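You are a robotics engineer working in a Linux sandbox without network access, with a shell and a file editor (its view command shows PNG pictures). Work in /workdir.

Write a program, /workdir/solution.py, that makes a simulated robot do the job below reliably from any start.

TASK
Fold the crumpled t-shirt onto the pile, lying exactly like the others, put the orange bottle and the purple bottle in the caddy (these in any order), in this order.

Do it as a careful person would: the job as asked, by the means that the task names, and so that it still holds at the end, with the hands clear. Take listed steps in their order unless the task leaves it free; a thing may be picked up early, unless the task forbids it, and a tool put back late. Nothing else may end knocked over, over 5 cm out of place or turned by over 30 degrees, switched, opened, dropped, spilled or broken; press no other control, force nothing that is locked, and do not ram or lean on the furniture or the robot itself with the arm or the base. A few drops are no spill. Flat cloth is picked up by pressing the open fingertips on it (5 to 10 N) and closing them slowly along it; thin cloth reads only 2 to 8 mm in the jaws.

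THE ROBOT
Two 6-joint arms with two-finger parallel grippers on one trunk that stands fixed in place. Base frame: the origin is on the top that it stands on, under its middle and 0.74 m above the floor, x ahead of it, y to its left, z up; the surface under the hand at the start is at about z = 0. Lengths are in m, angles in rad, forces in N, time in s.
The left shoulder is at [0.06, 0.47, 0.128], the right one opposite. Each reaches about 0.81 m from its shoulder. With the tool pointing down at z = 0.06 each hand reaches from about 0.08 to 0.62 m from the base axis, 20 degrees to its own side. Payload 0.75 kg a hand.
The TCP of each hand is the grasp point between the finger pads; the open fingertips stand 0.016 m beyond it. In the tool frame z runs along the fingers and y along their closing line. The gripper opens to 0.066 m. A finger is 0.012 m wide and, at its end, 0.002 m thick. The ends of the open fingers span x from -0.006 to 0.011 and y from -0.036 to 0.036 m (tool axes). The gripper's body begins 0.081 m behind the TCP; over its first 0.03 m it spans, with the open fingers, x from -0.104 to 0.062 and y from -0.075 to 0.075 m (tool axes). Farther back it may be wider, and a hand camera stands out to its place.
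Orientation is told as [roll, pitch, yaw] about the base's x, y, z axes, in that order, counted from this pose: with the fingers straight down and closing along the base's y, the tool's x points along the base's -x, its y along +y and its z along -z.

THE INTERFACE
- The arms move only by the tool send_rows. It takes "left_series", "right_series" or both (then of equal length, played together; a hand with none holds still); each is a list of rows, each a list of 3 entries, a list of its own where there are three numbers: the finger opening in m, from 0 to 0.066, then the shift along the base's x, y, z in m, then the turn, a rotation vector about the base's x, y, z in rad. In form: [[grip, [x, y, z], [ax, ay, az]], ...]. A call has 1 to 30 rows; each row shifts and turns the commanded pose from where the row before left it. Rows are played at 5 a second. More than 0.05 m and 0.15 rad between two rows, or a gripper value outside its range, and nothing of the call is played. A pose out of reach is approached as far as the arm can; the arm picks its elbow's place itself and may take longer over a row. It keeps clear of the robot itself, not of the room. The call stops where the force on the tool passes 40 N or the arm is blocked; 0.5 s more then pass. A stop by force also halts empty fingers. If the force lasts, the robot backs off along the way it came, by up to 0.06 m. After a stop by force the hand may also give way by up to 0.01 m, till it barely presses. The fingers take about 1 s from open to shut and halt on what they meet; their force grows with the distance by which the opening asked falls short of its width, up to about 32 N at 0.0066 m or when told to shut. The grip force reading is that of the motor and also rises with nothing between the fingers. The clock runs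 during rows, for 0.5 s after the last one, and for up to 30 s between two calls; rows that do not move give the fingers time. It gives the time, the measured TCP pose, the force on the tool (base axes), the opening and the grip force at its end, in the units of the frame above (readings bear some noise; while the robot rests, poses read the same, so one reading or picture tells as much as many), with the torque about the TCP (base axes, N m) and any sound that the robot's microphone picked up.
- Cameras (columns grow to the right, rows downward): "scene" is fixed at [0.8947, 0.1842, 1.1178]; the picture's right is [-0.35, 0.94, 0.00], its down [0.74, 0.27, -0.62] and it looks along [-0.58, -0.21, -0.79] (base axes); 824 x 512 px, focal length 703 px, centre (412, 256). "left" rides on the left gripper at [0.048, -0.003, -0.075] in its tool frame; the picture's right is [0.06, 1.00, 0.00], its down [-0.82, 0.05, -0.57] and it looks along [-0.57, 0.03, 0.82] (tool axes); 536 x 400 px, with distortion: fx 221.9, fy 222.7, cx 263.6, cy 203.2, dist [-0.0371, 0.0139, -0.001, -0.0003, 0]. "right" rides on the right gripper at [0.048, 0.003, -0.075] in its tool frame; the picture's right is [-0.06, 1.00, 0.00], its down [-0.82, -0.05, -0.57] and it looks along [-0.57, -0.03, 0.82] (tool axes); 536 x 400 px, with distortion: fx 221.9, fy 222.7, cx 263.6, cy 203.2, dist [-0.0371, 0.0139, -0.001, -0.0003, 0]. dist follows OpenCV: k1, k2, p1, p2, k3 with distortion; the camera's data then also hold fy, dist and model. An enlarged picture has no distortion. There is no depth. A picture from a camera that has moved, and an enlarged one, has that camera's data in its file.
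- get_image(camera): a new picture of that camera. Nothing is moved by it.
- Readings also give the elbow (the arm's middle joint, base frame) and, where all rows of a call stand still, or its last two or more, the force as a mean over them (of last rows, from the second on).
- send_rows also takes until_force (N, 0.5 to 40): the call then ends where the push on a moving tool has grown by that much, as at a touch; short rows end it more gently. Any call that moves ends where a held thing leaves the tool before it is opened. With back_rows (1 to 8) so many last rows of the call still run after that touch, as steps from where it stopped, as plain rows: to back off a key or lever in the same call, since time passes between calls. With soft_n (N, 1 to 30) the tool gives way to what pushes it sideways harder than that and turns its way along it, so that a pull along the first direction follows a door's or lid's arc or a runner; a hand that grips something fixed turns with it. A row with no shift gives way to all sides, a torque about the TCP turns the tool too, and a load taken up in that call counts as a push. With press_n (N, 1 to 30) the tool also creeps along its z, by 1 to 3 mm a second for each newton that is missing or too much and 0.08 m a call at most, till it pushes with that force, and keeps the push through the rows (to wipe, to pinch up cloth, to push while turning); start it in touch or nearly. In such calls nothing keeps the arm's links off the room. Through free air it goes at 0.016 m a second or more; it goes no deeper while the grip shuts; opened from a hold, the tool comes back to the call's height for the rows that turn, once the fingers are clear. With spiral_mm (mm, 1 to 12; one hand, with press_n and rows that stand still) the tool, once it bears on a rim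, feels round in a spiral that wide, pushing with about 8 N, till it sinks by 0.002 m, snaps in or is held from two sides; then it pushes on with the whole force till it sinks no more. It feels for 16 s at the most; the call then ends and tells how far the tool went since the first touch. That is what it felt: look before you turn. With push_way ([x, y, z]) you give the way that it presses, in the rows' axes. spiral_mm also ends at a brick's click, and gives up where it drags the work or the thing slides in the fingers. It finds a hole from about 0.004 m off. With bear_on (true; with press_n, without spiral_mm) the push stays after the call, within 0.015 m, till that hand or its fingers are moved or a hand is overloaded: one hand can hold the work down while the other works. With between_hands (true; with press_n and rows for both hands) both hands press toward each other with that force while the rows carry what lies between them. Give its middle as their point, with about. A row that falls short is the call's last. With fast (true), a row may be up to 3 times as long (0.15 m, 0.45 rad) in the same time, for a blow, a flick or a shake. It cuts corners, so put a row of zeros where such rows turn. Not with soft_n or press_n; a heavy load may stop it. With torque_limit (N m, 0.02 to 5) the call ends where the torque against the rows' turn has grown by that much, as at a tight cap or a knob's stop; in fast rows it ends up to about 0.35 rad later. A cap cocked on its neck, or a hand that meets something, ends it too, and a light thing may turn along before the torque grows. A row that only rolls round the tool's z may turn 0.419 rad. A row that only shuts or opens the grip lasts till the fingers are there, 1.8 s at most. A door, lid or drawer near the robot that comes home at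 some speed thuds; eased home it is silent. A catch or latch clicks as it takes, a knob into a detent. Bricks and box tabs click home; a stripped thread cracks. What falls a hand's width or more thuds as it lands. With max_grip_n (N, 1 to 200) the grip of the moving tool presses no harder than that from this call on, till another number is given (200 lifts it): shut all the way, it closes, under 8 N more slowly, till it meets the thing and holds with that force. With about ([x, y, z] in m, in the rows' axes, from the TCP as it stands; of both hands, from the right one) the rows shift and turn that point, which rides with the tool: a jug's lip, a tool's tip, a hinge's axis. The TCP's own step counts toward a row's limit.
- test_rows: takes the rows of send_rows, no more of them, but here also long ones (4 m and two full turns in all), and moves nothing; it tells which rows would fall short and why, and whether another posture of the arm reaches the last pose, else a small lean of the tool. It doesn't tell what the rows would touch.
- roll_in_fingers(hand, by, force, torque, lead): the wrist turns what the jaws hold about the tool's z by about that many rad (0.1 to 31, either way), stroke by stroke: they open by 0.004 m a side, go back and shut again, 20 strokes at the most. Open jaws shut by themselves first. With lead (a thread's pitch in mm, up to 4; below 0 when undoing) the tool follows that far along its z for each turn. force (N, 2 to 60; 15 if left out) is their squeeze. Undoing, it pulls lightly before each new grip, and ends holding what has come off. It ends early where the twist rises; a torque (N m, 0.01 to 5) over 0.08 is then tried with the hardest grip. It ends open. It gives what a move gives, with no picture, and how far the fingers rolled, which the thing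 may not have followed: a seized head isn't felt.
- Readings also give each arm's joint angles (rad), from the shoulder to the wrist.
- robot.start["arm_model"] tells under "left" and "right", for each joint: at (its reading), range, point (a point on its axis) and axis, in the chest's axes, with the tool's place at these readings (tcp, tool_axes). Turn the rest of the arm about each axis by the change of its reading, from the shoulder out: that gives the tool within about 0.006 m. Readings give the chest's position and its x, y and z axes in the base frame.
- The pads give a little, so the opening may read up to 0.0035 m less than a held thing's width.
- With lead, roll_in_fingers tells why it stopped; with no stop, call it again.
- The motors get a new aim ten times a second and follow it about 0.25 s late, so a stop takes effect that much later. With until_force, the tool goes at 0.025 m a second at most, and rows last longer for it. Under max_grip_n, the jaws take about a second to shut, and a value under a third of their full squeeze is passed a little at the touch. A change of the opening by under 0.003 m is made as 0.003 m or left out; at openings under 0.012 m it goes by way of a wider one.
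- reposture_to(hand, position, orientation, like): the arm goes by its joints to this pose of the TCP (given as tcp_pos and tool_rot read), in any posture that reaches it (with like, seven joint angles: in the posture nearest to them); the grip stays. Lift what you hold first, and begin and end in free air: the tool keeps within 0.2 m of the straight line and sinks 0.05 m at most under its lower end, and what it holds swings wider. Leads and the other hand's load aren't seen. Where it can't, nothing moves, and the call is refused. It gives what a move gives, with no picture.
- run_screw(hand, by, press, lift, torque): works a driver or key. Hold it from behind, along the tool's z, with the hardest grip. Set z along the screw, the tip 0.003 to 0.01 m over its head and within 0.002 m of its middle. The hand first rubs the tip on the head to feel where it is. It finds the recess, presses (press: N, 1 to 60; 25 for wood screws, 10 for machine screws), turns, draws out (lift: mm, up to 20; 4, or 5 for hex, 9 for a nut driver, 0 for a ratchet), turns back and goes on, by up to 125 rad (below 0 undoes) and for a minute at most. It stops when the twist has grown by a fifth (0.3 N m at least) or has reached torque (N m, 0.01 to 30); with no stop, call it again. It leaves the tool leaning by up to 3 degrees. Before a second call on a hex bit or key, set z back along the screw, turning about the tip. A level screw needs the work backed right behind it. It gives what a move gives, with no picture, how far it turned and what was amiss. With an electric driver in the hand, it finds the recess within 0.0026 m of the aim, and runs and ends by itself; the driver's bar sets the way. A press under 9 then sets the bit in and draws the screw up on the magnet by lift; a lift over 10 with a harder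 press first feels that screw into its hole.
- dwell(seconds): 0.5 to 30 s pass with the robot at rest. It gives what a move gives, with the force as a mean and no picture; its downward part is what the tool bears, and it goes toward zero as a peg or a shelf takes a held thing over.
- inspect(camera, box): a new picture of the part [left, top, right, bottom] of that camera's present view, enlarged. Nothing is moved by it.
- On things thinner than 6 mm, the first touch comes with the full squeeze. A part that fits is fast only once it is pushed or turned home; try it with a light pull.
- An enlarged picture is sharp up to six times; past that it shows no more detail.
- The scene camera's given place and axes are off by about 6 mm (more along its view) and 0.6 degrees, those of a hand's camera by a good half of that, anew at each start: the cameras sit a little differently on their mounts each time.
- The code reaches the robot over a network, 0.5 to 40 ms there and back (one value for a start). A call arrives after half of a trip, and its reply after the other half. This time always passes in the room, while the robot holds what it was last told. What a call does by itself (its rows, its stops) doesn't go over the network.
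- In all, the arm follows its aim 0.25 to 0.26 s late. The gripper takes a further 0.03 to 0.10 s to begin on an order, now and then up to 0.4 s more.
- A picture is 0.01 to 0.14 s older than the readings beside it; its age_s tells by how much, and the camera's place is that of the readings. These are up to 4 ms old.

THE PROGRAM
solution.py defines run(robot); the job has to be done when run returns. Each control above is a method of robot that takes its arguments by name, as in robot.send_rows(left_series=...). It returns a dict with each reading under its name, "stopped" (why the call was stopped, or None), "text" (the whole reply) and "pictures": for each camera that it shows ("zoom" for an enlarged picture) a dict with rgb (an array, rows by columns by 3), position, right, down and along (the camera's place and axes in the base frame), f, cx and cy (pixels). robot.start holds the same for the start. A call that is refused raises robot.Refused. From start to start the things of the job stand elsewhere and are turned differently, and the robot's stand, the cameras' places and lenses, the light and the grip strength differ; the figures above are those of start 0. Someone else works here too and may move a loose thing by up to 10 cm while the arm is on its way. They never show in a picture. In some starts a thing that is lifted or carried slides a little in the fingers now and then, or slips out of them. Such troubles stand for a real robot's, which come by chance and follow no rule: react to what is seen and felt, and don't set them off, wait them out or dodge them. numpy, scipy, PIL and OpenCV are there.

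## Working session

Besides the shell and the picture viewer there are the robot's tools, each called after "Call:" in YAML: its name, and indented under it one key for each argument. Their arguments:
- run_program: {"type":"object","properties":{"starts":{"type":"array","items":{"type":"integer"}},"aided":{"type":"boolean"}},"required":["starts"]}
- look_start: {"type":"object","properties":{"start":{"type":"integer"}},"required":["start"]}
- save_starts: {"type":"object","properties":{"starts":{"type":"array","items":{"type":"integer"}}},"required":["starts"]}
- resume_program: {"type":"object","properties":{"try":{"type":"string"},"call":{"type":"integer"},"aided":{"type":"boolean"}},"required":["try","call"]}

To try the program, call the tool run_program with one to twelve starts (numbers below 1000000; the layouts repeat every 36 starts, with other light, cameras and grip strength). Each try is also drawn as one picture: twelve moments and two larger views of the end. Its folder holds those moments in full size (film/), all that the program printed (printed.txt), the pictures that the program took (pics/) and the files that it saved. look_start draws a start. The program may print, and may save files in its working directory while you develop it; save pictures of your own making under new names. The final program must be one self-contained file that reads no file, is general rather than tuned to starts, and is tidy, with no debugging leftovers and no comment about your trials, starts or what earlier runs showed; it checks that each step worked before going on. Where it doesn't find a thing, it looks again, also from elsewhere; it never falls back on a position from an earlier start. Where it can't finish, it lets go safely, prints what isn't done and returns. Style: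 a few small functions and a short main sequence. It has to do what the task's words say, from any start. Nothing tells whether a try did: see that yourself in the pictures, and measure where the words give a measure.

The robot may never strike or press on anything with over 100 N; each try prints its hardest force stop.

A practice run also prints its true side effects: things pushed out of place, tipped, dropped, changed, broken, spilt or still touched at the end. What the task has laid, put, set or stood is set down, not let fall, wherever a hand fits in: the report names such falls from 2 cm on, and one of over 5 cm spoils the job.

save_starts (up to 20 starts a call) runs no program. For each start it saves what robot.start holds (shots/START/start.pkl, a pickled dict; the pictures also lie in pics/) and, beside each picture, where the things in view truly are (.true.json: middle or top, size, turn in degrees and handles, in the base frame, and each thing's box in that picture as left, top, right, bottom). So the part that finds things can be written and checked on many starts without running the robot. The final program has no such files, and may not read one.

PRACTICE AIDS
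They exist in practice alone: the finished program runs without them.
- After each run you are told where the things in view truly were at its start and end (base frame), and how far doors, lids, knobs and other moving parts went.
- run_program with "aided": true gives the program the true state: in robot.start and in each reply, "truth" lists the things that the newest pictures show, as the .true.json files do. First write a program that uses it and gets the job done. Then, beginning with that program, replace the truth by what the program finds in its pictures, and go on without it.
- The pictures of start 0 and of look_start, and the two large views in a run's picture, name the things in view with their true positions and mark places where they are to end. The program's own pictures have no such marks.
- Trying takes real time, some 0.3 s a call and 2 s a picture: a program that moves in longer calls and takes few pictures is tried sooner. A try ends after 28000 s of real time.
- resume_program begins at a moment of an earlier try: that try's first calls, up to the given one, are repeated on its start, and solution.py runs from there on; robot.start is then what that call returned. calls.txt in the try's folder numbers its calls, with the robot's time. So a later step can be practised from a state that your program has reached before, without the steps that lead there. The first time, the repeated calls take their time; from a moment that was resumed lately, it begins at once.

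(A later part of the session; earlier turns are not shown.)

```bash
cd /workdir && cmp solution.py /tmp/final_v5.py && OMP_NUM_THREADS=1 timeout 45 python3 /tmp/measure2.py 074
```

```text
433 model [225. 186.] z42 | z63 size [36. 27.] edges [-16.  -9.  20.  18.] | z75 size [25. 26.] edges [-15.  -9.  10.  16.]
440 model [226. 185.] z45 | z69 size [26. 22.] edges [-17. -11.   9.  11.] | z69 size [28. 22.] edges [-14. -11.  14.  11.]
451 model [227. 186.] z42 | z75 size [ 8. 10.] edges [-14.  -3.  -6.   6.] | z72 size [11. 12.] edges [-14.  -6.  -3.   6.]
```

View /workdir/view/m.png

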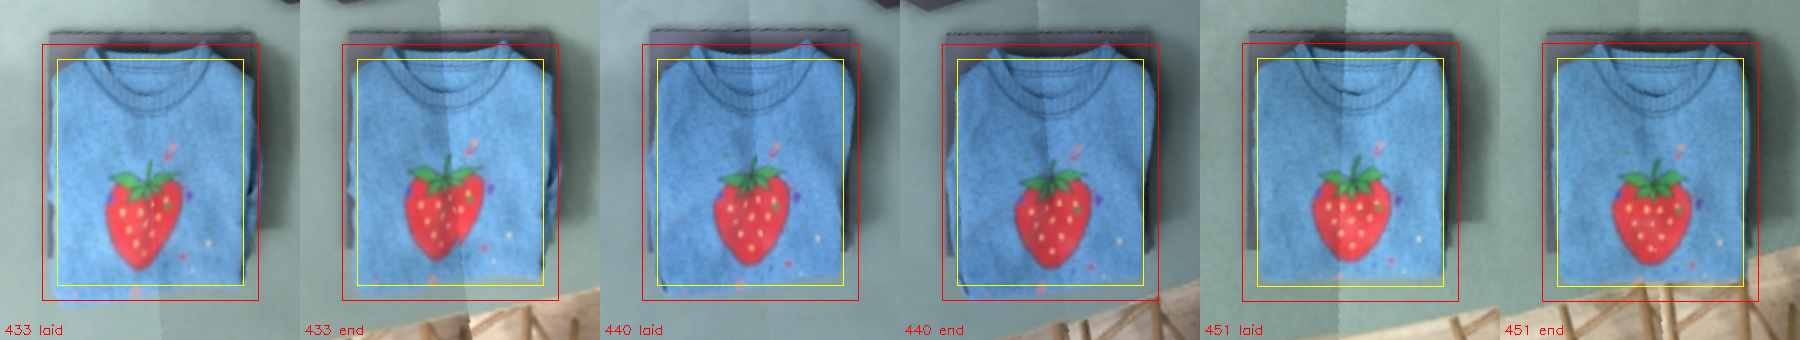

